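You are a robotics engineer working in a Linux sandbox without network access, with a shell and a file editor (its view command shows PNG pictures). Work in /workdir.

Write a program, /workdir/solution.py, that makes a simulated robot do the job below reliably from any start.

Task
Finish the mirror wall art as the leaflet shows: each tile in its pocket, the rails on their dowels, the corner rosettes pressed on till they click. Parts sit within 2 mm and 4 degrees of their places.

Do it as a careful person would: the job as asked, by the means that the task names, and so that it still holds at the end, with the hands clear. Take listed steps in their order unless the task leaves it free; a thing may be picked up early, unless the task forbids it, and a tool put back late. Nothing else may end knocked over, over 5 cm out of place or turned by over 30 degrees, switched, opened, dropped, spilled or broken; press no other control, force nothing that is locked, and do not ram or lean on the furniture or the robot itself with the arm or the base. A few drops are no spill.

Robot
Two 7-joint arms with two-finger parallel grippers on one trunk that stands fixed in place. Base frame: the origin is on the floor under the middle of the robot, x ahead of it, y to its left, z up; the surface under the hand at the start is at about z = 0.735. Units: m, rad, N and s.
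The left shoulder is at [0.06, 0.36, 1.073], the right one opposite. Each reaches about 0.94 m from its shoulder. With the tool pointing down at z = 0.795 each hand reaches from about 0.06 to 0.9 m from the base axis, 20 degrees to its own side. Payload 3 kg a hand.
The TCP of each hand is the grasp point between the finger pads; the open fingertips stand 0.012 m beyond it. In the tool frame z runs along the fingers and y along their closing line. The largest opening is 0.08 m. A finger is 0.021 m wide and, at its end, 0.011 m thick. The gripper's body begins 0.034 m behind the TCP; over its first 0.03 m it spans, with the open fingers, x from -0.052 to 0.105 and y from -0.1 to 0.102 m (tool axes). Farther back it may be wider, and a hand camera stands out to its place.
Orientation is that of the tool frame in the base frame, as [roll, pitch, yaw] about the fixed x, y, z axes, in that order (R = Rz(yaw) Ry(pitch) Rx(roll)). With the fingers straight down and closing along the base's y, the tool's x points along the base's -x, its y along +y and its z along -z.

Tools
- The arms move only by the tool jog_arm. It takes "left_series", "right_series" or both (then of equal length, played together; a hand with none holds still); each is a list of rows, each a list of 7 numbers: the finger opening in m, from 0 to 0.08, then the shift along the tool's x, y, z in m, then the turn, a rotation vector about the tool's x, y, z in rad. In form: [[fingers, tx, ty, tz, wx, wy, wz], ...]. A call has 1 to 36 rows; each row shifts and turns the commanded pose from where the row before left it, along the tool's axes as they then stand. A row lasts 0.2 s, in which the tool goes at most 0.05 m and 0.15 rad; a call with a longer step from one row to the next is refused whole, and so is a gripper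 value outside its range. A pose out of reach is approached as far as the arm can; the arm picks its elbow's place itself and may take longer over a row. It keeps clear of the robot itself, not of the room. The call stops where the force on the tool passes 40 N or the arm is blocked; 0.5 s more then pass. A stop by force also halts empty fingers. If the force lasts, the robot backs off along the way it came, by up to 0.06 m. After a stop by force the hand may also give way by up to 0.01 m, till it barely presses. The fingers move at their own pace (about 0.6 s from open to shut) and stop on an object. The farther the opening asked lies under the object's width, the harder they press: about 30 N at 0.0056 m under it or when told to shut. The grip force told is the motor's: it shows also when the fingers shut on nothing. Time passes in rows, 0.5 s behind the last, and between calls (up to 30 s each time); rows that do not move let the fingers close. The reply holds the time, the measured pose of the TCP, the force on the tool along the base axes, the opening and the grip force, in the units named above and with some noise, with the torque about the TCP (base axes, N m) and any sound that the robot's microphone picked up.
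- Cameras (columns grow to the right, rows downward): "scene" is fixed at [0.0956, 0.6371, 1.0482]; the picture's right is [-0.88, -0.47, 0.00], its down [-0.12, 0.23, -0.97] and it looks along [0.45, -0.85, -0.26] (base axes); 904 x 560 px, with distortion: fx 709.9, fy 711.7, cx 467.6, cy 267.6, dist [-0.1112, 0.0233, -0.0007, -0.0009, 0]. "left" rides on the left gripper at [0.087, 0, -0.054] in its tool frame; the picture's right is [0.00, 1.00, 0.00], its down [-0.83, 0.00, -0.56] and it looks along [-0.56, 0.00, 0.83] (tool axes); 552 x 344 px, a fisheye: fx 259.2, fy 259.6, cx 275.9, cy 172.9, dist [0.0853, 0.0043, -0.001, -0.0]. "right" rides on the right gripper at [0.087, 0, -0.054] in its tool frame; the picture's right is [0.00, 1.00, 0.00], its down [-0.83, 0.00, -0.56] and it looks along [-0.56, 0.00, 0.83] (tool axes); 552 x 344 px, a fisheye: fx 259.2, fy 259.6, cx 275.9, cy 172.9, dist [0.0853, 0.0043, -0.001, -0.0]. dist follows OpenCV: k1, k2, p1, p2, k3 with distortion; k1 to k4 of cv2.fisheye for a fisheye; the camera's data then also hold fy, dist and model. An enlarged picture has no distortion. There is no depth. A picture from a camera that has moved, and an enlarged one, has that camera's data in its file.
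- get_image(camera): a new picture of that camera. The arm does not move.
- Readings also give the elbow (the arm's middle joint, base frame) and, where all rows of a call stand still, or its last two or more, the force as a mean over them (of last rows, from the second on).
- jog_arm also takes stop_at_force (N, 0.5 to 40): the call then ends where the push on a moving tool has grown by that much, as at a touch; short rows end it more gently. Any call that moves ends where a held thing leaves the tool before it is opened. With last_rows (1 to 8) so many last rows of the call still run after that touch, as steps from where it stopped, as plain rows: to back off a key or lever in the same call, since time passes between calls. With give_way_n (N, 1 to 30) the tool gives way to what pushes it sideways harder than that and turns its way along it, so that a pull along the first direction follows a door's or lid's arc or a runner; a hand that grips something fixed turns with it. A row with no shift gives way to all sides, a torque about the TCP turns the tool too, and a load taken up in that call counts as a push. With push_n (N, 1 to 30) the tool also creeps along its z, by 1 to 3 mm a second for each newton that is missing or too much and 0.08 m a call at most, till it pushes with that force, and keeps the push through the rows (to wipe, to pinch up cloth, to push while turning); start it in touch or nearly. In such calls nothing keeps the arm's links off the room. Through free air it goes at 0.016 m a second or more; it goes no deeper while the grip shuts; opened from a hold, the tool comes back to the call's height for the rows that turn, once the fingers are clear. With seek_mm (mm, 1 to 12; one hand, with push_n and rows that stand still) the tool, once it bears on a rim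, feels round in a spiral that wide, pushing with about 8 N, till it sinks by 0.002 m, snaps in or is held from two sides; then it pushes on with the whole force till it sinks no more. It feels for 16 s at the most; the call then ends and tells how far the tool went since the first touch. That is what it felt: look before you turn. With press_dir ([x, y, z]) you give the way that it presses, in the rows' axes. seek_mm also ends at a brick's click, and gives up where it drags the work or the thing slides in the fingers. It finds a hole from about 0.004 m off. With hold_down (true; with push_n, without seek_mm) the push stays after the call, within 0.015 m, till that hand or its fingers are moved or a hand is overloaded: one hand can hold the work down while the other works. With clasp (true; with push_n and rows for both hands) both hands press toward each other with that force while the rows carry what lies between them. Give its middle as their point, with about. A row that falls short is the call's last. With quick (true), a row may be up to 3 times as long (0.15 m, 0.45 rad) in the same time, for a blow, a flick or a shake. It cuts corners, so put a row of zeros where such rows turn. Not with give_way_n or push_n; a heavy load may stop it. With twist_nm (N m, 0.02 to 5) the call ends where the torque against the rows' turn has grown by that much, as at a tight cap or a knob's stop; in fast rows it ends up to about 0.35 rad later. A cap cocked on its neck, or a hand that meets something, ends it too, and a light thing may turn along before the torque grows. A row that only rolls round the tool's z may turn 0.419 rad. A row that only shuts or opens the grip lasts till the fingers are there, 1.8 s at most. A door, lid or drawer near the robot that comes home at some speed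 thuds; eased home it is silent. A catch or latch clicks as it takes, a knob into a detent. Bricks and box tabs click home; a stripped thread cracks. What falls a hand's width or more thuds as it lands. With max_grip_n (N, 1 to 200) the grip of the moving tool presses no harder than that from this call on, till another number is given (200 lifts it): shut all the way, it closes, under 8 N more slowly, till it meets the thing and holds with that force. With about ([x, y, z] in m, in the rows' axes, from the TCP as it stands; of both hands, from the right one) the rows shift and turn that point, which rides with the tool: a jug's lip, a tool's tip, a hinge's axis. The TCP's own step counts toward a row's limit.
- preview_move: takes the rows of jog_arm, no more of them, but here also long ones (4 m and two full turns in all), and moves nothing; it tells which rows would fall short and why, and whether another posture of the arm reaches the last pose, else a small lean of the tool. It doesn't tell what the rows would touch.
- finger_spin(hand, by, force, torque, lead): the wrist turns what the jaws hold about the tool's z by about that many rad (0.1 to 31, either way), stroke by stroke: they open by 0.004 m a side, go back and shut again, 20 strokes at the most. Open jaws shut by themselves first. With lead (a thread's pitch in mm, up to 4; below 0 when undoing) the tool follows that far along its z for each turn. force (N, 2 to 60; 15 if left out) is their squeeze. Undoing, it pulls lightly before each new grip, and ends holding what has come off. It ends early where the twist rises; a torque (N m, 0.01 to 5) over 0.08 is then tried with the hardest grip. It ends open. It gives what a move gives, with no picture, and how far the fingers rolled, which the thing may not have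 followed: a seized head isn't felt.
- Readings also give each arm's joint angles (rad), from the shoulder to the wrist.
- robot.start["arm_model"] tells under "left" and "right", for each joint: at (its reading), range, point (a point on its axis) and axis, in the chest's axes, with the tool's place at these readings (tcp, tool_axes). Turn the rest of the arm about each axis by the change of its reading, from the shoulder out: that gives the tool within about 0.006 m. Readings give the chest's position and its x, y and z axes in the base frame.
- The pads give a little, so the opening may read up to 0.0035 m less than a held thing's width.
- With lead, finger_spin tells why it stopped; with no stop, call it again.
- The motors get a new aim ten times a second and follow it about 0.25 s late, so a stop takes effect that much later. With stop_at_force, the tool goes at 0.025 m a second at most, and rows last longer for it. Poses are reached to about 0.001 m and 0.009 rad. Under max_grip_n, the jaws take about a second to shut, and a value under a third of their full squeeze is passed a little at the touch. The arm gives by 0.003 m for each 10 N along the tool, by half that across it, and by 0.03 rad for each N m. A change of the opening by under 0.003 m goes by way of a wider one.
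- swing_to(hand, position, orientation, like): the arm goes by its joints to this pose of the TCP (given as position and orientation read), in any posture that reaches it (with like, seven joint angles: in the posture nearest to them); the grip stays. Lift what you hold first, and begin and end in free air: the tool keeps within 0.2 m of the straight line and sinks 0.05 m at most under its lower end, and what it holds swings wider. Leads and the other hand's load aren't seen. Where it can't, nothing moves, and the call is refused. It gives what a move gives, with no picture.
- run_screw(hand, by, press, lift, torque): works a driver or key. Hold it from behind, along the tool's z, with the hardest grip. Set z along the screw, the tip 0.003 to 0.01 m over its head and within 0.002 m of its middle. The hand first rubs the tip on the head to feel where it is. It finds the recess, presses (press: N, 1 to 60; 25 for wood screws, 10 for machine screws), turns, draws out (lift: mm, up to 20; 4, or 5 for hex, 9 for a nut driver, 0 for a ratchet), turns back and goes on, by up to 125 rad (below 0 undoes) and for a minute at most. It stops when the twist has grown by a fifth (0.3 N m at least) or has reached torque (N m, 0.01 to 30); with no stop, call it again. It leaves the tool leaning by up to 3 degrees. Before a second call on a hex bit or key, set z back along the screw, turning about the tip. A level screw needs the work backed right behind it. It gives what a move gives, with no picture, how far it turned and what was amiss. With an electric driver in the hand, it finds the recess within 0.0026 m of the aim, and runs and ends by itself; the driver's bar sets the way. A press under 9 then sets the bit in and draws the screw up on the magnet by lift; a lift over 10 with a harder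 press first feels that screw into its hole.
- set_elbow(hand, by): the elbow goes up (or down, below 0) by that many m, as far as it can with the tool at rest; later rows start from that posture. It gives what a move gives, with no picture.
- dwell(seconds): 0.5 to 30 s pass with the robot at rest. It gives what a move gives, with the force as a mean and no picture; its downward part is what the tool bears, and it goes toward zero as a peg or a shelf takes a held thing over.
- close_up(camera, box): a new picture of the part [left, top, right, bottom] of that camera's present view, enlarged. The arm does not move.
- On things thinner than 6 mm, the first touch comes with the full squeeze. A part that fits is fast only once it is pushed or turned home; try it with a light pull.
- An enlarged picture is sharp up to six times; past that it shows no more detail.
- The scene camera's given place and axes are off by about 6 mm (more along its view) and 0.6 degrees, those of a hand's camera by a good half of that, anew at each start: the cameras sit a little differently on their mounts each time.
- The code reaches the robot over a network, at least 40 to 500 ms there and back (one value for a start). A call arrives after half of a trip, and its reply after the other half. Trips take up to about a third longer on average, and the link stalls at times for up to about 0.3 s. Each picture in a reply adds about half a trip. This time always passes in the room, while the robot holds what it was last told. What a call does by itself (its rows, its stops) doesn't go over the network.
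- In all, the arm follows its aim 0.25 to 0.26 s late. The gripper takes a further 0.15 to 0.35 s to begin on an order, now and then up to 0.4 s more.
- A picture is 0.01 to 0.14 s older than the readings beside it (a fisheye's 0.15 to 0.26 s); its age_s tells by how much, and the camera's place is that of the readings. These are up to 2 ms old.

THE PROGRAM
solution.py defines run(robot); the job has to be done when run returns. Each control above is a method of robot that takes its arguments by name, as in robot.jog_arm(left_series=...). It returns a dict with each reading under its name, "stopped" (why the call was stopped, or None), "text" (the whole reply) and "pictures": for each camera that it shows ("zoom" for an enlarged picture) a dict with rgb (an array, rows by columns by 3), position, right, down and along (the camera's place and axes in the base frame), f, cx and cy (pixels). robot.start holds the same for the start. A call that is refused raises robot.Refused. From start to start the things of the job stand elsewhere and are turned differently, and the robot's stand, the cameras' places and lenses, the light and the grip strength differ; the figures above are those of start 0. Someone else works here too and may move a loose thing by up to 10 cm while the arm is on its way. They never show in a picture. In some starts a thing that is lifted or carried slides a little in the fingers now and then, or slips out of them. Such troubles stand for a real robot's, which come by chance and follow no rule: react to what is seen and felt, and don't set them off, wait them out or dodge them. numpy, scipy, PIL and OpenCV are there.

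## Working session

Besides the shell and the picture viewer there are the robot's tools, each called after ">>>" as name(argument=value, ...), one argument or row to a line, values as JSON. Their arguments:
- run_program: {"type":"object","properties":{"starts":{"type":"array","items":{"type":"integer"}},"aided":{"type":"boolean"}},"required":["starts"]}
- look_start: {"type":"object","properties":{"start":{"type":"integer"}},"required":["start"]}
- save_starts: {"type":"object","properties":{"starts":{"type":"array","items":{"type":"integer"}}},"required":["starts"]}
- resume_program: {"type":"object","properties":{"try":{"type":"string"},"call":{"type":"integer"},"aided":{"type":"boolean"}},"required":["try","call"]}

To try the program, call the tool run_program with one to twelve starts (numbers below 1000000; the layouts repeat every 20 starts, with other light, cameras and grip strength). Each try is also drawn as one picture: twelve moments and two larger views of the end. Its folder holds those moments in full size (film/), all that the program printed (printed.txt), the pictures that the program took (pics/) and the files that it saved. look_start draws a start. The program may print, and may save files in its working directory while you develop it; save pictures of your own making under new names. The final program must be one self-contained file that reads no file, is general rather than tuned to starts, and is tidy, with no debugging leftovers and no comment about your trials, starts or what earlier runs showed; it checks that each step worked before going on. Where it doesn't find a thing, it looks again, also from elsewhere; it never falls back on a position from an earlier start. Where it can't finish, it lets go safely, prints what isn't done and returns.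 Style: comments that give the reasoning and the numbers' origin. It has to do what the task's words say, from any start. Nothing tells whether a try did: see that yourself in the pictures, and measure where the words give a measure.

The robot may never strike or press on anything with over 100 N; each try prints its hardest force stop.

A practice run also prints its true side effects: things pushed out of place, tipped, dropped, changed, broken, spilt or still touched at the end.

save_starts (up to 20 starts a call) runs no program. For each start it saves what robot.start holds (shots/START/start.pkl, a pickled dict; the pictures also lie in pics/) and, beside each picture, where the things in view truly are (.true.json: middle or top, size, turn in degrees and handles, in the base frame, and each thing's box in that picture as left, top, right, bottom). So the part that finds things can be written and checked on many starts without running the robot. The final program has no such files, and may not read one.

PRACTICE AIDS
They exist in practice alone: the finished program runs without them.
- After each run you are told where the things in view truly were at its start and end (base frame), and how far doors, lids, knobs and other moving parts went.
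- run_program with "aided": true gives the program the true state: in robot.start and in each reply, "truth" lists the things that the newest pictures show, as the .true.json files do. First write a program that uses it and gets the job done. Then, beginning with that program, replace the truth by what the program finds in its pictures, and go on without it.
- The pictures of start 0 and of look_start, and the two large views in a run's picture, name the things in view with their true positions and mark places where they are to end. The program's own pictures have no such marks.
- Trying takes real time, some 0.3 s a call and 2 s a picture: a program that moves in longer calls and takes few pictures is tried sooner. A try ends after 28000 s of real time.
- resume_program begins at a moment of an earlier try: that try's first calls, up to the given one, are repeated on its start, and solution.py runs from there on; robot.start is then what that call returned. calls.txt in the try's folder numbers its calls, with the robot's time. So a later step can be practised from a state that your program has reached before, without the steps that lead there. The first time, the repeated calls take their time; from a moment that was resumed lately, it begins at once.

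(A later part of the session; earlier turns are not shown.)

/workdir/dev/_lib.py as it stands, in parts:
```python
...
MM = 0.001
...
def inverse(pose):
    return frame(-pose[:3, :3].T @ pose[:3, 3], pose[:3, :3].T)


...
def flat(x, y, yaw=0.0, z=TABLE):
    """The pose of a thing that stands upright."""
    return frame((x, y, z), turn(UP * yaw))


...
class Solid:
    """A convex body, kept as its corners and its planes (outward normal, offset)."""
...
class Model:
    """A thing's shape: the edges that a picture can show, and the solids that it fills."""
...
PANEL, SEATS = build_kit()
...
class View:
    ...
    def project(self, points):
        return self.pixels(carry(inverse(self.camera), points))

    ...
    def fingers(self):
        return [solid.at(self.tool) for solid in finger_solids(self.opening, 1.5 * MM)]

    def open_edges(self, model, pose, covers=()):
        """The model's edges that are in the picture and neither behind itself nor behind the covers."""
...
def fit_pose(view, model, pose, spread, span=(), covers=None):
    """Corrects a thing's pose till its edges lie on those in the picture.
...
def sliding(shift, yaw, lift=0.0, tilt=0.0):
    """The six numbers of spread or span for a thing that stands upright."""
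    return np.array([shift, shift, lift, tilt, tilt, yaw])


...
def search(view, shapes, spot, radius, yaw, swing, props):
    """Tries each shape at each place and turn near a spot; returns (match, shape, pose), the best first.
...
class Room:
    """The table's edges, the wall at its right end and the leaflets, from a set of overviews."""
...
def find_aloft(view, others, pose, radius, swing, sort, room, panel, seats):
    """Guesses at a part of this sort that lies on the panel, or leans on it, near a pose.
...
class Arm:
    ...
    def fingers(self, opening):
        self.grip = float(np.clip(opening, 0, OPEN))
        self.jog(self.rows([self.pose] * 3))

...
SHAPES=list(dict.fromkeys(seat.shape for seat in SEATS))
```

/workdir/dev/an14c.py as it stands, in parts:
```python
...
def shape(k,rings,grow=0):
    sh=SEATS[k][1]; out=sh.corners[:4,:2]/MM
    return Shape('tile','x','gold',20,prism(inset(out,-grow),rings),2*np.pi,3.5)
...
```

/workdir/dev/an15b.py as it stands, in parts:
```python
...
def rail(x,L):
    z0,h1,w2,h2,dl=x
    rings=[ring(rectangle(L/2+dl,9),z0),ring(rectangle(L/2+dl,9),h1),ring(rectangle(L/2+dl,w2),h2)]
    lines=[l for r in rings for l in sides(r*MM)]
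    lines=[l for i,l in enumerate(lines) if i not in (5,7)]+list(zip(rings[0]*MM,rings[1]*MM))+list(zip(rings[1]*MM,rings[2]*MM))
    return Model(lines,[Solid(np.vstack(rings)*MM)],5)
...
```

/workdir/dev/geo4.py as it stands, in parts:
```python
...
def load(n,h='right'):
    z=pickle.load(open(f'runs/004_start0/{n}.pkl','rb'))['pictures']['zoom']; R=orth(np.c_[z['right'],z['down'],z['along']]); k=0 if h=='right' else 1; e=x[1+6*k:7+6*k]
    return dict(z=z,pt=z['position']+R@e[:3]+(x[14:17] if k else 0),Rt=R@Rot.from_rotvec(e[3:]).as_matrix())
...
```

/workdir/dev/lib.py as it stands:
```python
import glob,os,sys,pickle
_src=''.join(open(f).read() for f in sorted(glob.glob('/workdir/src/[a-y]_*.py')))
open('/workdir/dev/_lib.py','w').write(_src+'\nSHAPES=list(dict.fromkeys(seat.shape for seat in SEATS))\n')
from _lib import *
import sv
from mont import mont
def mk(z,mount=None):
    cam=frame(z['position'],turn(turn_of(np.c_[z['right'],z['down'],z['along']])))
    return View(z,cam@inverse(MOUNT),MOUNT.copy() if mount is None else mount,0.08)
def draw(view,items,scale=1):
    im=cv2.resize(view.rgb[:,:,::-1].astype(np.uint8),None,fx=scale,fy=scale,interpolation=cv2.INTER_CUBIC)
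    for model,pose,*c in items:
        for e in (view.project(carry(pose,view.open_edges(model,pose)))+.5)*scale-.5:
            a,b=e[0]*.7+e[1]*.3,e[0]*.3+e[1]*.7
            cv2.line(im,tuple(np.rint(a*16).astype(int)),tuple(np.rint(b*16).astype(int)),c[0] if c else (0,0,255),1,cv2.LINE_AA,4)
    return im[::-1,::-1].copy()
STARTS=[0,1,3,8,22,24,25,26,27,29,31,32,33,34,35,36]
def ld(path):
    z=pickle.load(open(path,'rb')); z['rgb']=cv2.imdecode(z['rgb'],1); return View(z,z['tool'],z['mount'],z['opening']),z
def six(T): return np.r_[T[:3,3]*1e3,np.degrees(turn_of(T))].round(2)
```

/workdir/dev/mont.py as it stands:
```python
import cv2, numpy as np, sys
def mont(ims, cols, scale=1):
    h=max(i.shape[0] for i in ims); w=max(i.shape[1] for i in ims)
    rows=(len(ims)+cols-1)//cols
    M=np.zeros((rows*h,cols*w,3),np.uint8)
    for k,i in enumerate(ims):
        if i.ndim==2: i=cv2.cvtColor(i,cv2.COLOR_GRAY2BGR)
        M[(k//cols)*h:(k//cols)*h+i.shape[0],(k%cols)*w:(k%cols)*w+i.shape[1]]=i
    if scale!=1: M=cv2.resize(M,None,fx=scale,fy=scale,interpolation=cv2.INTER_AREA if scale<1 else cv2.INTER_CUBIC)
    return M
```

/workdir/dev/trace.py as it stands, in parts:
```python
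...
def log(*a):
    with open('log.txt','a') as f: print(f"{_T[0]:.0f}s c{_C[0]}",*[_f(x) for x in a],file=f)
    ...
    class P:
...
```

```bash
cd /workdir; grep " room \|inspect" runs/050_start121/log.txt | sed -n '/^734s/,$p' | cut -c1-420 | head -30; cd dev; cat > an62.py <<'E'
from lib import *
ims=[]
for run,n in (('050_start121',86),('050_start121',90),('050_start121',91),('050_start121',110),('050_start121',131),('050_start121',138)):
    v,z=ld(f'/workdir/runs/{run}/v{n}.pkl'); im=draw(v,[],1); s=520/max(im.shape[:2]); ims.append(cv2.resize(im,None,fx=s,fy=s))
cv2.imwrite('o.png',mont(ims,3))
E
python3 an62.py
```

```text
734s c398  room 0.261 -0.687 4 [415.5, -267.1, 735.0, -92.6] <rosette 0.75 [0.595, -0.172]> <long rail 0.45 [0.432, -0.497]> <rosette 0.74 [0.604, -0.25]> <short rail 0.59 [0.389, -0.578]> <rosette 0.72 [0.511, -0.038]> <rosette 0.69 [0.636, -0.585]> <short rail 0.77 [0.467, -0.654]> 13
742s c401  inspect v86 <long rail 0.94 [0.404, -0.522]> True [404.1, -522.3, 735.2, 178.2] [[0.84, 'short rail']]
747s c404  inspect v87 <short rail 0.74 [0.388, -0.579]> True [388.2, -578.8, 735.2, -171.8] [[0.59, 'long rail']]
751s c407  inspect v88 <short rail 0.69 [0.466, -0.654]> True [466.3, -653.8, 735.1, -161.4] [[0.57, 'long rail']]
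889s c489  room 0.261 -0.687 4 [415.9, -267.3, 735.0, -92.6] <long rail 0.59 [0.544, -0.47]> <rosette 0.75 [0.595, -0.172]> <rosette 0.72 [0.511, -0.038]> <rosette 0.72 [0.604, -0.25]> <long rail 0.52 [0.392, -0.545]> <rosette 0.69 [0.636, -0.585]> <short rail 0.78 [0.467, -0.653]> 14
898s c492  inspect v109 <long rail on its side 0.76 [0.544, -0.466]> True [544.4, -466.0, 734.8, -162.3] [[0.62, 'short rail on its side']]
903s c495  inspect v110 <long rail on its other side 0.85 [0.392, -0.53]> True [391.8, -529.8, 734.9, 171.6] [[0.72, 'long rail upside down']]
908s c498  inspect v111 <short rail 0.70 [0.466, -0.654]> True [466.2, -653.6, 735.1, -161.3] [[0.59, 'long rail']]
962s c520  inspect v113 <long rail 0.81 [0.622, -0.101]> True [621.7, -101.3, 735.0, -72.3] [[0.66, 'short rail']]
1023s c550  room 0.261 -0.687 4 [415.8, -267.2, 735.0, -92.7] <long rail 0.55 [0.568, -0.126]> <rosette 0.75 [0.595, -0.172]> <long rail 0.42 [0.382, -0.541]> <rosette 0.74 [0.604, -0.25]> <rosette 0.73 [0.511, -0.038]> <rosette 0.67 [0.636, -0.585]> <short rail 0.77 [0.467, -0.654]> 13
1030s c553  inspect v122 <long rail on its side 0.79 [0.569, -0.125]> True [569.1, -125.0, 734.7, 80.7] [[0.72, 'long rail on its other side']]
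1036s c556  inspect v123 <long rail on its other side 0.85 [0.392, -0.53]> True [391.8, -530.0, 735.0, 171.6] [[0.77, 'long rail upside down']]
1041s c559  inspect v124 <short rail 0.71 [0.466, -0.654]> True [466.3, -653.7, 735.1, -161.3] [[0.6, 'long rail']]
1111s c590  inspect v126 <long rail 0.92 [0.541, -0.1]> True [541.5, -99.9, 734.9, 170.4] [[0.73, 'short rail']]
1204s c638  room 0.261 -0.687 4 [415.5, -267.1, 735.0, -92.7] <rosette 0.74 [0.596, -0.172]> <rosette 0.73 [0.604, -0.25]> <long rail 0.48 [0.39, -0.548]> <rosette 0.70 [0.511, -0.038]> <rosette 0.68 [0.636, -0.585]> <short rail 0.77 [0.467, -0.654]> 13
1212s c641  inspect v138 <long rail on its other side 0.84 [0.392, -0.53]> True [392.1, -529.8, 734.8, 171.5] [[0.76, 'long rail upside down']]
1216s c644  inspect v139 <short rail 0.70 [0.466, -0.654]> True [466.3, -653.9, 735.2, -161.4] [[0.58, 'long rail']]
1270s c669  room 0.261 -0.687 4 [415.4, -267.3, 735.0, -92.7] <rosette 0.75 [0.595, -0.172]> <rosette 0.75 [0.511, -0.038]> <long rail 0.48 [0.399, -0.544]> <rosette 0.74 [0.604, -0.25]> <rosette 0.67 [0.636, -0.585]> <short rail 0.78 [0.467, -0.654]> 13
1277s c672  inspect v148 <long rail on its other side 0.85 [0.392, -0.53]> True [391.9, -529.8, 734.9, 171.6] [[0.78, 'long rail upside down']]
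1282s c675  inspect v149 <short rail 0.69 [0.466, -0.654]> True [466.4, -654.0, 735.2, -161.3] [[0.59, 'long rail']]
1335s c700  room 0.261 -0.687 4 [415.6, -267.0, 735.0, -92.7] <rosette 0.74 [0.595, -0.172]> <long rail 0.42 [0.386, -0.541]> <rosette 0.73 [0.604, -0.25]> <rosette 0.71 [0.511, -0.039]> <rosette 0.69 [0.636, -0.584]> <short rail 0.78 [0.466, -0.654]> 12
1344s c703  inspect v158 <long rail on its other side 0.85 [0.392, -0.53]> True [392.1, -529.9, 734.9, 171.6] [[0.75, 'long rail upside down']]
1349s c706  inspect v159 <short rail 0.69 [0.467, -0.654]> True [466.5, -653.6, 735.2, -161.3] [[0.59, 'long rail']]
1401s c730  room 0.261 -0.687 4 [415.4, -267.0, 735.0, -92.7] <rosette 0.76 [0.596, -0.172]> <rosette 0.69 [0.511, -0.038]> <rosette 0.73 [0.604, -0.25]> <long rail 0.52 [0.406, -0.545]> <rosette 0.69 [0.636, -0.585]> <short rail 0.78 [0.467, -0.654]> 13
1409s c733  inspect v168 <long rail on its other side 0.84 [0.392, -0.53]> True [392.0, -529.9, 734.8, 171.5] [[0.79, 'long rail upside down']]
1414s c736  inspect v169 <short rail 0.69 [0.466, -0.654]> True [466.4, -653.9, 735.1, -161.4] [[0.57, 'long rail']]
```

View /workdir/dev/o.png

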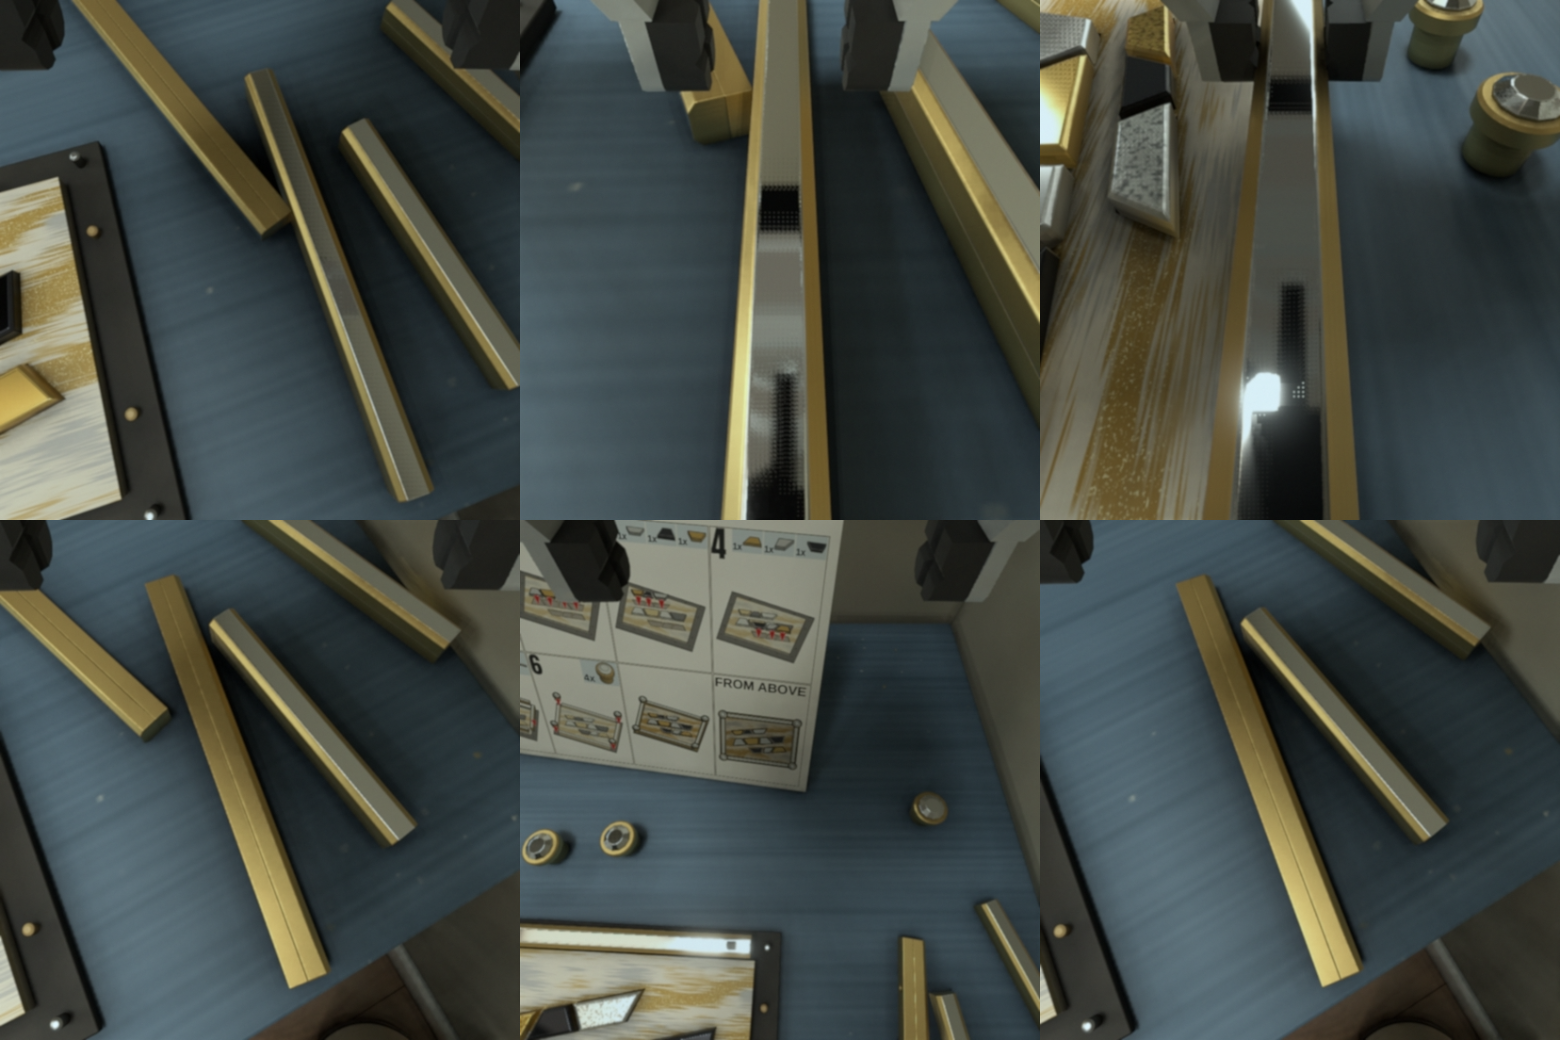

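```bash
cd /workdir; sed -n '/^758s/,/^851s/p' runs/050_start121/log.txt | cut -c1-170 | head -50; cd dev; cat > an62.py <<'E'
from lib import *
N={s.name:s for u in SHAPES for s in [u]+u.fallen}
v,z=ld('/workdir/runs/050_start121/v86.pkl')
R=N['long rail']
for x in (0.398,0.401,0.404):
    p,m=fit_pose(v,R,flat(x,-0.5223,np.radians(178.2)),sliding(3*MM,.02,.3*MM),[]); print(x,six(p),m)
a=draw(v,[(R,flat(.4041,-0.5223,np.radians(178.2)))],2); b=draw(v,[(R,flat(.401,-0.5223,np.radians(178.2)))],2)
print(a.shape)
cv2.imwrite('o.png',mont([a[80:300,400:700],a[-300:,700:1000],b[80:300,400:700],b[-300:,700:1000]],4))
E
python3 an62.py
```

```text
758s c410   aloft v89 []
758s c410 state 10
775s c412    swing [0.3, -0.3, -0.0, 2.5, -0.0, 0.9, -0.8] -> [0.8, -0.3, -0.5, 2.5, -0.2, 0.9, -0.3] off 0.035
775s c413 take right <long rail 0.94 [0.404, -0.522]> [0.0, 0.0, 25.6, -0.0] 0.03
780s c415     fit v90 long rail 0.862 [-0.0, -0.0, 0.0, -0.0, 0.0, 0.0]
786s c419   grasped right 0.017 [-0.6, 0.0, 0.3] [0.2, -0.2, 0.1]
786s c419   held [0.4, 0.0, 25.5] lean 0.004 0.017 24.0
786s c419 insert right seat10 [511.4, -271.6, 744.0, -92.6]
792s c421     fit v91 long rail 0.708 [-0.0, 0.3, 0.0, -0.0, -0.0, 0.1]
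792s c421     fit v91 panel 0.459 [0.3, 0.8, -0.0, -0.0, 0.0, 0.0]
792s c421     fit v91 panel 0.556 [0.5, -4.5, -0.0, 0.0, 0.0, -0.4]
795s c423     lower 12.6 4 -> True 0.0 [0.6, 0.0, -0.3]
797s c424     lower 12.6 7 -> True 0.0 [0.3, 0.0, -1.4]
797s c424   push False [-0.2, 0.3, 12.1, -0.0, 0.0, 0.0]
798s c426     fit v92 long rail 0.401 [0.0, 0.6, 0.0, -0.0, -0.0, -0.3]
798s c426     fit v92 long rail 0.667 [-0.0, 0.1, 1.7, -0.0, -2.7, -0.0]
798s c426     fit v92 panel 0.664 [-0.3, -0.7, 0.0, 0.0, 0.0, 0.2]
798s c426     fit v92 panel 0.683 [-0.4, -0.7, 0.0, -0.0, 0.0, 0.3]
801s c428     lower 12.3 4 -> True 2.1 [-0.2, 0.4, 2.0]
802s c429     lower 10.2 7 -> True 0.0 [-0.1, -0.4, 0.5]
802s c429   push False [0.2, 0.0, 9.7, 0.0, -0.2, -0.3]
804s c431     fit v93 long rail 0.501 [0.0, 0.4, 0.0, -0.0, -0.0, 0.0]
804s c431     fit v93 long rail 0.66 [-0.0, 0.0, 1.9, -0.0, -2.0, 0.0]
804s c431     fit v93 panel 0.645 [-0.2, 0.2, 0.0, -0.0, 0.0, 0.1]
804s c431     fit v93 panel 0.65 [-0.0, 0.3, 0.0, -0.0, 0.0, 0.2]
808s c434     lower 11.6 4 -> True 1.3 [0.3, 0.7, 0.8]
809s c435     lower 10.3 7 -> True 0.1 [0.3, -0.4, 1.6]
809s c435   push False [0.8, -0.3, 9.7, -0.1, 0.3, 0.1]
811s c437     fit v94 long rail 0.473 [0.0, 0.3, 0.0, -0.0, -0.0, 0.1]
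811s c437     fit v94 long rail 0.637 [-0.0, 0.2, 1.2, -0.0, -2.7, -0.2]
811s c437     fit v94 panel 0.605 [0.3, -0.2, 0.0, -0.0, 0.0, 0.1]
811s c437     fit v94 panel 0.666 [-2.2, -0.7, 0.0, 0.0, 0.0, 0.2]
814s c439     lower 12.2 4 -> True 2.2 [0.4, 1.6, 1.5]
815s c440     lower 10.0 7 -> True 0.1 [-0.4, -0.2, 0.0]
815s c440   push False [1.9, 0.3, 9.4, -0.1, -0.5, -0.0]
817s c442     fit v95 long rail 0.489 [-0.0, 0.3, 0.0, -0.0, -0.0, 0.1]
817s c442     fit v95 long rail 0.6 [-0.0, 0.1, 1.2, -0.0, -2.6, -0.2]
817s c442     fit v95 panel 0.611 [0.0, -0.1, 0.0, -0.0, 0.0, 0.1]
817s c442     fit v95 panel 0.672 [-2.4, -0.6, 0.0, 0.0, 0.0, 0.2]
820s c444     lower 12.3 4 -> True 2.2 [0.2, -0.3, -0.5]
821s c445     lower 10.1 7 -> True 0.0 [0.7, 0.1, 1.0]
821s c445   push False [-2.1, -0.5, 9.6, -0.3, -0.1, -0.2]
823s c447     fit v96 long rail 0.295 [0.0, 0.3, 0.0, -0.0, -0.0, -0.1]
823s c447     fit v96 long rail 0.594 [-0.0, 0.1, 1.0, -0.0, -3.5, -0.2]
823s c447     fit v96 panel 0.555 [-0.0, -0.1, 0.0, -0.0, 0.0, 0.2]
823s c447     fit v96 panel 0.574 [0.1, -0.1, 0.0, -0.0, 0.0, 0.4]
825s c449     lower 12.8 4 -> True 3.3 [-0.3, -0.1, 1.2]
827s c450     lower 9.5 7 -> True 0.0 [-0.5, 0.2, 1.4]
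827s c450   push False [-0.0, 1.5, 9.0, 0.3, -0.3, 0.1]
829s c452     fit v97 long rail 0.315 [0.0, 0.2, 0.0, -0.0, -0.0, -0.1]
0.398 [ 400.75 -522.16  735.13   -0.     -0.    178.19] 0.8696860101274385
0.401 [ 400.81 -522.17  735.13   -0.     -0.    178.19] 0.872878857154737
0.404 [ 404.03 -522.25  735.18   -0.     -0.    178.18] 0.8412294883646534
(1104, 1104, 3)
```

View /workdir/dev/o.png

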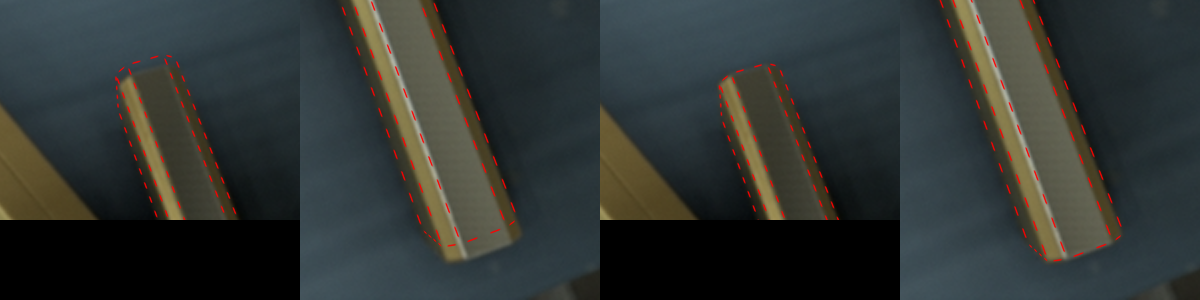

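```bash
cd /workdir/dev; nproc; cat > an63.py <<'E'
from lib import *
import re,glob
from multiprocessing import Pool
N={s.name:s for u in SHAPES for s in [u]+u.fallen}
jobs=[]
for d in sorted(glob.glob('/workdir/runs/04[5-9]*')+glob.glob('/workdir/runs/050*')+glob.glob('/workdir/runs/035*')):
    for l in open(d+'/log.txt'):
        m=re.search(r'inspect v(\d+) <([a-z ]*rail[a-z ]*) ([\d.]+) .*> True \[([^\]]*)\]',l)
        if m: jobs.append((d,int(m[1]),m[2],float(m[3]),eval(m[4])))
def work(j):
    d,n,name,mm,p=j
    v,z=ld(f'{d}/v{n}.pkl'); R=N[name]; pose=flat(p[0]/1e3,p[1]/1e3,np.radians(p[3]),p[2]/1e3)
    ends=Model(R.edges[np.abs(R.edges[:,0,0]-R.edges[:,1,0])<1e-6],R.solids)
    f,m=fit_pose(v,ends,pose,[5*MM,0,0,0,0,0],[10*MM,0,0,0,0,0])
    f0,m0=fit_pose(v,ends,pose,[.01*MM,0,0,0,0,0])
    return d[-12:],n,name,mm,round((inverse(pose)@f)[0,3]*1e3,1),round(m,2),round(m0,2),len(v.open_edges(ends,pose,v.fingers()))
with Pool(4) as P: R=P.map(work,jobs)
print(len(R)); e=np.array([abs(r[4]) for r in R]); print(np.percentile(e,[50,80,90,95,99]))
for r in R:
    if abs(r[4])>0.8 or r[5]<0.4: print(r)
E
time python3 an63.py
```

```text
2
503
[0.    0.    0.1   0.1   5.764]
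('/035_start64', 144, 'short rail', 0.54, np.float64(3.7), 0.51, 0.58, 16)
('/035_start69', 93, 'short rail', 0.55, np.float64(-3.8), 0.73, 0.51, 16)
('s/045_start0', 27, 'long rail', 0.87, np.float64(-5.8), 0.87, 0.27, 16)
('s/045_start2', 43, 'long rail', 0.62, np.float64(8.4), 0.26, 0.15, 17)
('s/045_start2', 83, 'long rail', 0.77, np.float64(-4.0), 0.34, 0.26, 16)
('s/045_start2', 94, 'long rail', 0.78, np.float64(-3.9), 0.35, 0.26, 16)
('s/045_start2', 115, 'long rail', 0.77, np.float64(-4.0), 0.36, 0.27, 16)
('s/045_start2', 145, 'long rail', 0.78, np.float64(-0.0), 0.37, 0.37, 16)
('s/045_start2', 157, 'long rail', 0.78, np.float64(-0.0), 0.33, 0.33, 16)
('s/045_start7', 29, 'long rail on its other side', 0.72, np.float64(8.3), 0.59, 0.34, 18)
('s/045_start7', 98, 'long rail on its other side', 0.74, np.float64(0.0), 0.28, 0.28, 16)
('s/045_start7', 129, 'long rail on its other side', 0.75, np.float64(8.5), 0.66, 0.37, 15)
('s/047_start0', 27, 'short rail', 0.77, np.float64(7.0), 0.23, 0.19, 17)
('s/047_start7', 26, 'long rail on its other side', 0.77, np.float64(2.5), 0.88, 0.39, 16)
('049_start110', 176, 'long rail', 0.79, np.float64(-2.6), 0.53, 0.54, 17)
('049_start110', 203, 'long rail', 0.6, np.float64(0.1), 0.23, 0.24, 16)
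('049_start116', 130, 'long rail', 0.53, np.float64(-6.5), 0.44, 0.26, 16)
('050_start121', 86, 'long rail', 0.94, np.float64(3.3), 0.65, 0.16, 16)
real	0m14.498s
user	0m21.720s
sys	0m5.388s
```

```bash
cd /workdir; grep -v "fit \|lower\|state\|held\|swing" runs/050_start125/log.txt | sed -n '/X dropped <rosette/,$p' | cut -c1-230 | head -60; for s in 120 122 123 124 126 127 128 129 130; do echo == $s; grep -A40 "X dropped <rosette" runs/050_start$s/log.txt | grep "X dropped\|inspect.*rosette\|aloft\|set_down\|drag" | cut -c1-150 | grep -v "inspect.*<rosette 0" | head -9; done
```

```text
1021s c512 X dropped <rosette 0.84 [0.704, -0.172]> 8 16 [525.1, -229.4, 735.0, -89.8] [[[0.649, -0.118, 0.754], 41.0, 0]]
1021s c512 TROUBLE injected drop
1025s c514 survey
1054s c529  room 0.36 -0.638 4 [525.2, -230.0, 735.0, -89.8] <rosette 0.80 [0.648, -0.118]> <rosette 0.72 [0.688, -0.408]> <rosette 0.75 [0.675, -0.24]> <rosette 0.74 [0.634, -0.014]> 10
1054s c529 clear_panel rosette
1061s c532  inspect v123 <rosette 0.84 [0.648, -0.119]> True [648.4, -118.5, 735.2, -0.0] [[0.34, 'rosette on its side']]
1064s c535  inspect v124 <rosette 0.81 [0.675, -0.241]> True [675.1, -240.7, 735.1, -0.0] [[0.27, 'rosette on its side']]
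1069s c538  inspect v125 <rosette 0.83 [0.634, -0.014]> True [634.4, -14.4, 735.1, -0.0] [[0.33, 'rosette on its side']]
1074s c541  inspect v126 <rosette 0.79 [0.689, -0.408]> True [688.7, -408.5, 735.2, -0.0] [[0.23, 'rosette on its side']]
1074s c542 take right <rosette 0.84 [0.648, -0.119]> [0.0, 0.0, 36.0, 180.0] 0.048
1086s c548   grasped right 0.034 [0.2, -0.4, -0.6] [0.1, 0.3, -0.3]
1086s c548 insert right seat17 [620.7, -93.6, 744.0, 0.2]
1101s c555    heard snap
1101s c555   push True [-1.0, -0.1, -0.1, 0.1, 0.3, -0.1]
1108s c560   check ['seat17'] True
1108s c561 take right <rosette 0.83 [0.634, -0.014]> [0.0, 0.0, 36.0, -90.0] 0.048
1120s c566   grasped right 0.034 [-0.1, 0.2, 0.3] [0.0, -0.2, -0.6]
1120s c566 insert right seat14 [429.2, -94.5, 744.0, 0.3]
1136s c572    heard snap
1136s c572   push True [0.3, -0.5, 0.3, 0.2, -0.1, -0.1]
1142s c577   check ['seat14'] True
1142s c578 take right <rosette 0.81 [0.675, -0.241]> [0.0, 0.0, 36.0, 180.0] 0.048
1155s c584   grasped right 0.034 [0.1, 0.3, 0.7] [0.4, 0.0, 0.2]
1159s c585 X dropped <rosette 0.81 [0.675, -0.241]> 8 16 [525.3, -230.0, 735.0, -89.7] [[[0.621, -0.093, 0.763], 41.0, 0]]
1159s c585 TROUBLE injected drop
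1164s c587 survey
1191s c602  room 0.36 -0.638 4 [525.4, -230.1, 735.0, -89.8] <rosette 0.52 [0.664, -0.348]> <rosette 0.71 [0.688, -0.408]> 8
1191s c602 clear_panel rosette
1199s c605  inspect v141 <rosette 0.81 [0.689, -0.409]> True [688.8, -408.5, 735.2, 0.0] [[0.28, 'rosette on its side']]
1202s c608  inspect v142 <rosette 0.52 [0.664, -0.348]> False [651.5, -351.3, 735.0, -0.0] []
1206s c611  inspect v143 <None 0.52 [0.664, -0.348]> True [651.5, -351.3, 735.0, -0.0] []
1211s c614  inspect v144 <rosette -0.06 [0.908, -0.374]> False [917.4, -375.8, 735.0, 0.0] []
1214s c617  inspect v145 <None -0.06 [0.908, -0.374]> True [917.4, -375.8, 735.0, 0.0] []
1220s c620  inspect v146 <rosette 0.27 [0.572, 0.309]> False [560.6, 303.3, 735.0, -0.0] []
1224s c623  inspect v147 <None 0.27 [0.572, 0.309]> True [560.6, 303.3, 735.0, -0.0] []
1227s c626  inspect v148 <rosette 0.28 [0.46, 0.314]> False [457.7, 305.0, 735.0, 0.0] []
1231s c629  inspect v149 <None 0.28 [0.46, 0.314]> True [457.7, 305.0, 735.0, 0.0] []
1234s c632  inspect v150 <rosette 0.06 [0.463, 0.386]> False [458.7, 384.7, 735.0, -0.0] []
1238s c635  inspect v151 <None 0.06 [0.463, 0.386]> True [458.7, 384.7, 735.0, -0.0] []
1242s c638  inspect v152 <rosette 0.03 [0.608, 0.389]> False [595.9, 381.0, 735.0, 0.0] []
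1245s c641  inspect v153 <None 0.03 [0.608, 0.389]> True [595.9, 381.0, 735.0, 0.0] []
1248s c644  inspect v154 <rosette -0.01 [0.461, 0.435]> False [454.0, 429.6, 735.0, 0.0] []
1252s c647  inspect v155 <None -0.01 [0.461, 0.435]> True [454.0, 429.6, 735.0, 0.0] []
1258s c650   aloft v156 []
1258s c651 take right <rosette 0.81 [0.689, -0.409]> [0.0, 0.0, 36.0, -112.5] 0.048
1270s c656   grasped right 0.034 [0.4, -0.7, -0.8] [0.2, -0.6, 0.2]
1270s c656 insert right seat15 [429.9, -366.4, 744.0, 0.2]
1286s c663    heard snap
1286s c663   push True [-0.5, 0.3, 0.3, -0.0, 0.3, -0.1]
1292s c668   check ['seat15'] True
1292s c668 TROUBLE no part for step 6 is found
1292s c668 survey
1321s c683  room 0.36 -0.638 4 [525.9, -230.3, 735.0, -89.7] <rosette 0.41 [0.664, -0.346]> 6
1321s c683 clear_panel rosette
1328s c686  inspect v167 <rosette 0.41 [0.664, -0.346]> False [651.0, -346.9, 735.0, 0.0] []
1332s c689  inspect v168 <None 0.41 [0.664, -0.346]> True [651.0, -346.9, 735.0, 0.0] []
1337s c692  inspect v169 <rosette 0.06 [0.917, -0.377]> False [904.9, -372.9, 735.0, 0.0] []
1340s c695  inspect v170 <None 0.06 [0.917, -0.377]> True [904.9, -372.9, 735.0, 0.0] []
1346s c698  inspect v171 <rosette 0.26 [0.571, 0.31]> False [575.5, 298.4, 735.0, 0.0] []
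1350s c701  inspect v172 <None 0.26 [0.571, 0.31]> True [575.5, 298.4, 735.0, 0.0] []
== 120
1555s c731 X dropped <rosette 0.79 [0.679, -0.033]> 3 14 [495.7, -216.2, 735.0, 87.0] [[[0.681, -0.031, 0.754], -91.0, 0]]
1722s c812 X dropped <rosette 0.77 [0.668, -0.191]> 3 19 [495.8, -215.8, 735.0, 87.2] [[[0.599, -0.085, 0.763], -94.0, 0]]
== 122
1172s c559 X dropped <rosette 0.84 [0.638, 0.024]> 6 22 [520.6, -245.8, 735.0, -91.2] [[[0.591, -0.005, 0.754], 89.0, 0]]
1318s c636 X dropped <rosette 0.83 [0.722, -0.351]> 8 15 [520.4, -246.4, 735.0, -91.0] [[[0.427, -0.108, 0.763], 89.0, 0]]
1364s c659  inspect v154 <rosette upside down 0.73 [0.632, -0.457]> True [632.0, -456.9, 735.5, -0.0] [[0.33, 'rosette']]
1418s c684 set_down right [633.0, -513.0, 750.3, -45.0]
1438s c691  inspect v159 <rosette on its side 0.68 [0.614, -0.487]> True [612.6, -485.7, 735.1, -41.6] [[0.26, 'rosette']]
1455s c699 set_down right [612.6, -485.7, 735.0, -176.6]
== 123
1278s c640 X dropped <rosette 0.82 [0.588, 0.081]> 3 21 [527.5, -231.4, 735.0, 85.8] [[[0.589, 0.081, 0.754], -92.0, 0]]
1435s c723 X dropped <rosette 0.82 [0.589, 0.081]> 3 21 [529.2, -230.4, 735.0, 86.0] [[[0.587, 0.081, 0.754], -93.0, 0]]
== 124
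1956s c896 X dropped <rosette 0.83 [0.518, -0.191]> 5 15 [355.5, -243.2, 735.0, -86.7] [[[0.584, -0.098, 0.754], -128.0, 0]]
2010s c925  inspect v188 <rosette upside down 0.74 [0.512, -0.217]> True [512.1, -216.8, 735.5, 0.0] [[0.31, 'rosette']]
2105s c975 X dropped <rosette 0.81 [0.616, -0.419]> 6 33 [355.9, -243.1, 735.0, -86.5] [[[0.443, -0.101, 0.763], -125.0, 0]]
2145s c993  inspect v203 <rosette upside down 0.72 [0.512, -0.217]> True [512.2, -216.9, 735.5, 0.0] [[0.32, 'rosette']]
2158s c1002  inspect v206 <rosette -0.08 [0.756, -0.361]> False [764.0, -366.6, 735.0, 0.0] []
2201s c1022  inspect v212 <rosette -0.03 [0.306, 0.387]> False [312.9, 393.1, 735.0, -0.0] []
2209s c1028  inspect v214 <rosette -0.01 [0.455, 0.387]> False [460.9, 388.9, 735.0, 0.0] []
2232s c1042   aloft v218 [[0.44, 'rosette on its side', [334.1, -291.0, 764.7, -0.3, 1.1, 31.4]]]
2243s c1047   aloft v219 []
== 126
1263s c573 X dropped <rosette 0.87 [0.554, -0.323]> 6 16 [340.9, -179.7, 735.0, -91.6] [[[0.647, 0.087, 0.754], 97.0, 0]]
1418s c650 X dropped <rosette 0.85 [0.507, -0.126]> 3 15 [341.2, -178.9, 735.0, -91.6] [[[0.647, 0.087, 0.754], 97.0, 0]]
1560s c708 set_down left [620.0, 100.0, 735.0, -0.0]
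== 127
1080s c523 X dropped <rosette 0.80 [0.625, -0.344]> 6 14 [427.1, -226.1, 735.0, -83.3] [[[0.62, -0.109, 0.754], -26.0, 0]]
1135s c552  inspect v132 <rosette upside down 0.73 [0.638, -0.345]> True [638.1, -344.5, 735.4, -0.0] [[0.29, 'rosette']]
1221s c595 X dropped <rosette 0.81 [0.59, -0.446]> 5 15 [428.2, -225.9, 735.0, -83.6] [[[0.317, -0.102, 0.763], -20.0, 0]]
1261s c615  inspect v147 <rosette upside down 0.74 [0.638, -0.345]> True [638.1, -344.5, 735.4, -0.0] [[0.34, 'rosette']]
1265s c618  inspect v148 <rosette on its side 0.71 [0.595, -0.438]> True [593.6, -437.2, 735.1, -38.5] [[0.23, 'rosette']]
1278s c626 set_down right [540.0, -420.0, 735.0, 180.0]
1301s c634  inspect v150 <rosette upside down 0.72 [0.539, -0.419]> True [539.4, -419.4, 735.4, -0.0] [[0.32, 'rosette']]
1316s c640 set_down right [539.4, -419.4, 735.0, 180.0]
1336s c648  inspect v152 <rosette upside down 0.74 [0.541, -0.421]> True [540.9, -420.6, 735.4, -0.0] [[0.33, 'rosette']]
== 128
1083s c554 X dropped <rosette 0.83 [0.747, -0.413]> 8 14 [556.2, -289.1, 735.0, -87.6] [[[0.715, -0.238, 0.754], 88.0, 0]]
1133s c583  inspect v147 <rosette on its side 0.78 [0.671, -0.603]> True [671.2, -604.6, 735.5, 87.4] [[0.31, 'rosette']]
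1210s c626 X dropped <rosette 0.83 [0.714, -0.239]> 6 19 [556.5, -290.0, 735.0, -87.5] [[[0.694, -0.304, 0.754], 89.0, 0]]
1252s c649  inspect v163 <rosette on its side 0.79 [0.671, -0.603]> True [671.3, -604.6, 735.4, 87.5] [[0.27, 'rosette']]
1305s c680 set_down right [659.1, -615.8, 748.9, -137.5]
== 129
1188s c592 X dropped <rosette 0.85 [0.595, -0.128]> 3 13 [436.5, -237.8, 735.0, -89.7] [[[0.593, -0.127, 0.754], -16.0, 0]]
1342s c678 X dropped <rosette 0.85 [0.669, -0.461]> 8 34 [436.4, -237.5, 735.0, -89.7] [[[0.531, -0.101, 0.763], -15.0, 0]]
== 130
1140s c575 X dropped <rosette 0.80 [0.556, -0.043]> 4 29 [563.6, -287.3, 735.0, -88.5] [[[0.551, 0.027, 0.754], 34.0, 0]]
1287s c654 X dropped <rosette 0.79 [0.552, -0.064]> 3 28 [564.1, -287.4, 735.0, -88.7] [[[0.551, 0.027, 0.754], 34.0, 0]]
```

```bash
cd /workdir/dev; grep "aloft" ../runs/050_start125/log.txt | cut -c1-150; cat > an64.py <<'E'
from lib import *
import re,glob,time
N={s.name:s for u in SHAPES for s in [u]+u.fallen}
def room_of(run):
    s=pickle.load(open(sorted(glob.glob(f'/workdir/runs/{run}/state*.pkl'))[0],'rb')); r=Room.__new__(Room); r.front,r.end=s['room']['front'],s['room']['end']; r.leaflets=[Solid(c) for c in s['leaflets']]; return r
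if __name__=='__main__':
  ims=[]
  for run,n,true in (('050_start125',156,(655,-350)),('050_start125',142,(655,-350)),('050_start131',185,(430,-170)),('050_start131',205,(430,-170)),('050_start131',222,(430,-170)),('050_start131',242,(430,-170))):
    v,z=ld(f'/workdir/runs/{run}/v{n}.pkl'); room=room_of(run); seats=[SEATS[i] for i in z['filled']]
    g=find_aloft(v,[],flat(true[0]/1e3,true[1]/1e3),0.03,np.pi,N['rosette'],room,z['panel'],seats)
    print(run,n,[(round(float(m),2),s.name,six(p).round(0).tolist()) for m,s,p in g[:3]])
    im=draw(v,[(s,p) for m,s,p in g[:1]],2); c=(np.array(im.shape[1::-1])-2*v.project(np.array([true[0]/1e3,true[1]/1e3,0.765]))).astype(int)
    r=140 if n!=142 else 300
    im=im[max(0,c[1]-r):c[1]+r,max(0,c[0]-r):c[0]+r]; ims.append(cv2.resize(im,(450,450)))
  cv2.imwrite('o.png',mont(ims,3))
E
time python3 an64.py
```

```text
1258s c650   aloft v156 []
1376s c722   aloft v179 [[0.5, 'rosette on its side', [482.7, -124.2, 761.3, 14.9, -10.2, 91.5]]]
1380s c725   aloft v180 []
1380s c725   aloft v179 [[0.41, 'rosette on its side', [420.1, -228.9, 765.4, 0.1, 1.9, -4.4]]]
1386s c728   aloft v181 []
1386s c728   aloft v179 [[0.41, 'rosette on its side', [419.7, -194.9, 765.7, 0.0, 2.5, 0.8]]]
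1391s c731   aloft v182 []
1497s c803   aloft v208 [[0.39, 'rosette', [616.8, -350.7, 766.4, 0.1, 0.6, -89.7]]]
1501s c806   aloft v209 []
1501s c806   aloft v208 []
1590s c862   aloft v229 []
1679s c922   aloft v251 [[0.42, 'rosette on its side', [420.0, -198.4, 765.6, -0.0, 2.5, 2.3]]]
1683s c925   aloft v252 [[0.39, 'rosette on its side', [416.1, -186.0, 766.1, 0.0, -2.1, -0.4]]]
1683s c925   aloft v251 [[0.4, 'rosette on its side', [496.2, -125.7, 765.1, 1.9, -1.9, 85.1]]]
1688s c928   aloft v253 [[0.4, 'rosette on its side', [483.7, -123.2, 764.6, 2.2, -2.0, 90.0]]]
1688s c928   aloft v251 [[0.42, 'rosette on its side', [519.6, -262.3, 764.9, -0.6, -1.4, -46.5]]]
1694s c931   aloft v254 [[0.42, 'rosette on its side', [519.9, -259.4, 764.5, 0.5, 0.7, -46.2]]]
050_start125 156 []
050_start125 142 []
050_start131 185 [(0.61, 'rosette on its side', [432.0, -201.0, 765.0, 0.0, -2.0, 1.0]), (0.5, 'rosette', [424.0, -178.0, 763.0, 1.0, 17.0, -0.0])]
050_start131 205 [(0.6, 'rosette on its side', [431.0, -193.0, 765.0, 0.0, -3.0, 2.0]), (0.46, 'rosette', [406.0, -187.0, 765.0, -0.0, -0.0, 0.0])]
050_start131 222 [(0.64, 'rosette on its side', [427.0, -159.0, 756.0, 1.0, -0.0, 136.0]), (0.44, 'rosette', [392.0, -188.0, 765.0, -1.0, 1.0, -0.0])]
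050_start131 242 [(0.56, 'rosette on its side', [432.0, -201.0, 765.0, 0.0, -1.0, 1.0]), (0.51, 'rosette', [424.0, -180.0, 763.0, 1.0, 16.0, -0.0])]
real	0m8.944s
user	0m9.833s
sys	0m0.619s
```

View /workdir/dev/o.png

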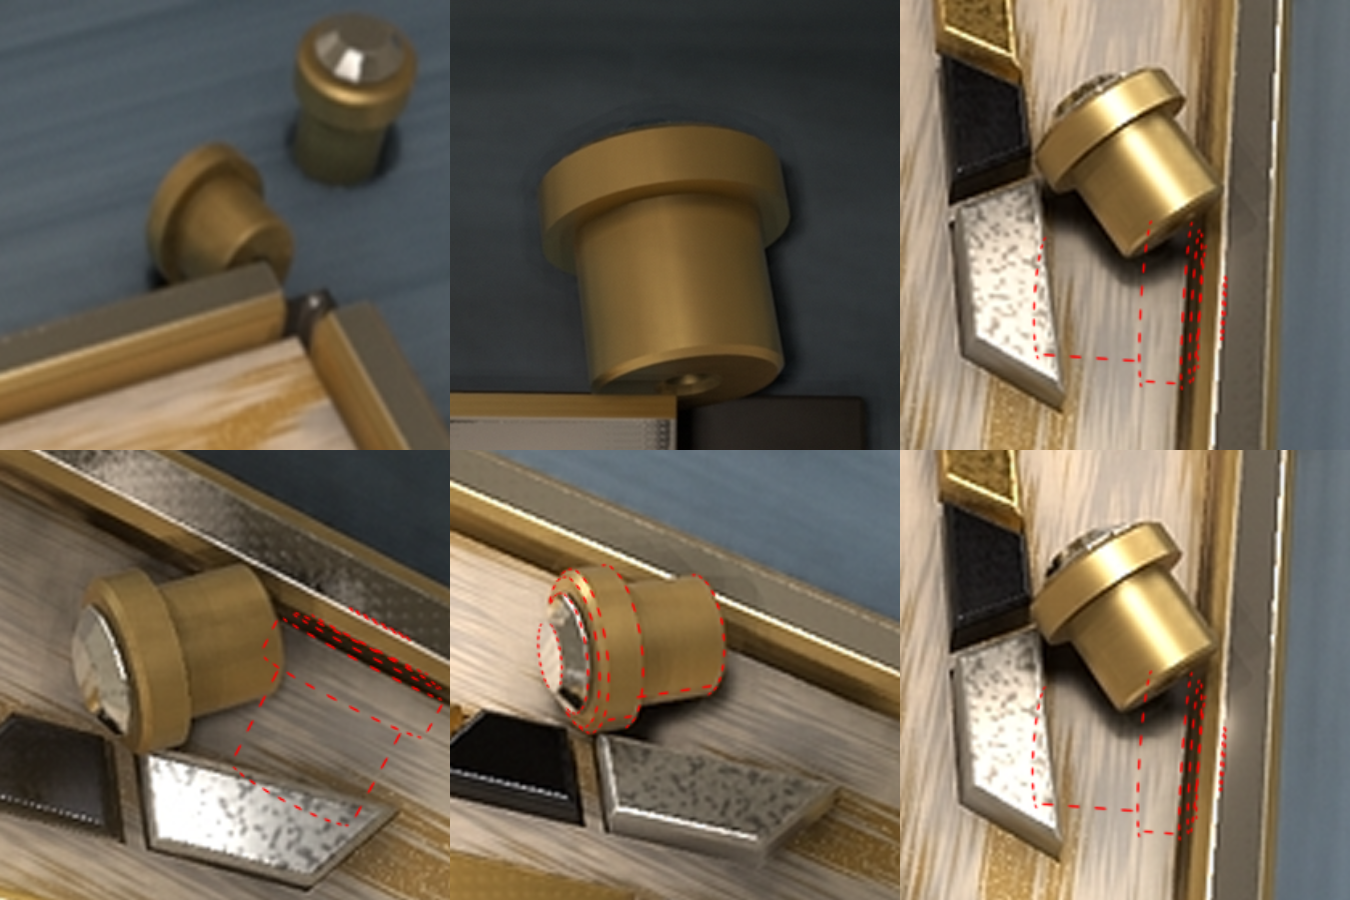

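```bash
cd /workdir; for s in 124 127 130 131; do echo == $s; grep -B7 -A2 "STOP" runs/050_start$s/log.txt | grep -v "fit \|state" | cut -c1-220 | head -24; done; grep -l STOP runs/04[5-9]*/log.txt runs/03[4-6]*/log.txt
```

```text
== 124
359s c188   check ['seat6'] True
380s c190    swing [1.1, -0.4, -0.8, 2.5, -0.4, 0.9, 0.0] -> [1.0, -0.4, -0.7, 2.5, -0.3, 0.9, 1.4] off 0.089
380s c191 drag left <gold tile 47 x 20 0.77 [0.607, 0.152]> [617.8, 154.5, 763.5, -80.8] 0.0 [-0.071, -0.026, 0.0]
394s c195     lower 20.0 2 -> True 14.8 [0.2, -0.1, 0.4]
400s c196    STOP stopped in row 29 (left hand): the force on the tool passed its limit at 40 N (the readings are from after the stop); the commanded pose is now the me [559.8, 133.8, 764.7, -80.9] 0.0
400s c196 TROUBLE the left arm stopped in row 29 (left hand): the force on the tool passed its limit at 40 N (the readings are from after the stop); the commanded pose is now the measured one
404s c198 survey
--
807s c399  inspect v82 <short rail 0.88 [0.428, -0.563]> True [427.9, -562.9, 735.1, -174.8] [[0.67, 'long rail']]
812s c402  inspect v83 <short rail 0.59 [0.312, -0.623]> True [312.1, -622.6, 735.2, -176.5] [[0.44, 'long rail']]
812s c403 take right <long rail 0.87 [0.422, -0.508]> [0.0, 0.0, 15.0, -0.0] 0.03
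832s c413   grasped right 0.018 [0.2, -0.3, -0.3] [-0.1, 0.0, -0.5]
832s c413   held [0.1, 0.0, 15.3] lean 0.006 0.018 24.0
832s c413 set_down right [500.0, -100.0, 735.0, 133.8]
834s c414    STOP stopped in row 8 (right hand): the held thing left the tool; the commanded pose is now the measured one [429.4, -476.7, 810.6, 175.2] 0.0
834s c414 TROUBLE the long rail has slipped out of the hand
838s c416 survey
--
1560s c719    swing [1.1, -0.4, -0.8, 2.5, -0.4, 0.9, -1.0] -> [-0.9, -0.7, 1.1, 2.5, 0.7, 1.1, 0.2] off 0.029
1565s c722  inspect v143 <short rail 0.69 [0.338, -0.606]> True [338.4, -606.5, 735.1, -163.7] [[0.43, 'short rail upside down']]
1578s c724    swing [-1.0, -0.7, 1.1, 2.5, 0.7, 1.1, 0.2] -> [1.2, -0.4, -0.9, 2.5, -0.4, 1.0, -0.9] off 0.045
1578s c725 drag right <short rail 0.69 [0.338, -0.606]> [340.7, -614.5, 765.6, -73.7] 0.03 [-0.008, 0.029, 0.0]
1588s c728     lower 15.0 3 -> True 11.6 [0.6, -0.7, 0.1]
1596s c732    STOP stopped in row 4 (right hand): the arm was blocked (arm near the robot's body); the commanded pose is now the measured one [334.3, -584.8, 822.3, -74.4] 0.029
== 127
461s c235   check ['seat7'] True
461s c236 drag right <gold tile 58 x 24 0.87 [0.7, 0.119]> [705.9, 129.0, 762.4, -113.2] 0.0 [-0.072, -0.07, 0.0]
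472s c239     lower 20.0 2 -> True 14.7 [0.2, 0.6, 0.5]
477s c240    STOP stopped in row 19 (right hand): the force on the tool passed its limit at 40 N (the readings are from after the stop); the commanded pose is now the m [672.9, 96.5, 761.8, -113.2] 0.006
477s c240 TROUBLE the right arm stopped in row 19 (right hand): the force on the tool passed its limit at 40 N (the readings are from after the stop); the commanded pose is now the measured one
481s c242 survey
== 130
705s c365   push False [1.2, 0.1, 7.7, 0.1, -0.0, 0.1]
712s c369     lower 12.3 4 -> False 11.5 [1.3, -0.6, 0.6]
712s c369   push True [-0.4, -0.4, 0.3, 0.4, 0.1, 0.1]
713s c370    STOP stopped in row 1 (right hand): the force on the tool passed its limit at 40 N (the readings are from after the stop); the commanded pose is now the me [466.9, -289.6, 768.0, -88.6] 0.022
713s c370 TROUBLE the right arm stopped in row 1 (right hand): the force on the tool passed its limit at 40 N (the readings are from after the stop); the commanded pose is now the measured one
717s c372 survey
== 131
1065s c541 drag left <short rail 0.90 [0.315, -0.482]> [275.2, -479.5, 772.9, 83.2] 0.0 [0.035, 0.019, 0.0]
1081s c547     lower 20.0 2 -> True 15.8 [0.3, -0.1, 0.6]
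1093s c552  inspect v109 <short rail 0.81 [0.333, -0.478]> True [332.7, -478.5, 735.3, 173.1] [[0.75, 'short rail on its other side']]
1110s c554    swing [-0.0, -0.3, 0.3, 2.5, 0.1, 0.9, -0.1] -> [0.6, -0.3, -0.3, 2.5, -0.1, 0.9, -0.6] off 0.02
1110s c555 drag left <short rail 0.81 [0.333, -0.478]> [292.7, -476.4, 773.2, 83.1] 0.0 [-0.03, 0.027, 0.0]
1123s c558     lower 20.0 2 -> True 15.7 [0.0, 0.6, 0.2]
1125s c559    STOP stopped in row 8 (left hand): the arm was blocked (hand on something outside); the commanded pose is now the measured one [293.1, -475.4, 772.9, 83.1] 0.0
1125s c559 TROUBLE the left arm stopped in row 8 (left hand): the arm was blocked (hand on something outside); the commanded pose is now the measured one
1128s c561 survey
runs/045_start3/log.txt
runs/045_start5/log.txt
runs/045_start7/log.txt
runs/045_start9/log.txt
runs/046_start3/log.txt
runs/048_start101/log.txt
runs/048_start114/log.txt
runs/034_start42/log.txt
runs/034_start48/log.txt
runs/035_start64/log.txt
runs/035_start69/log.txt
runs/035_start75/log.txt
runs/036_start0/log.txt
runs/036_start9/log.txt
```

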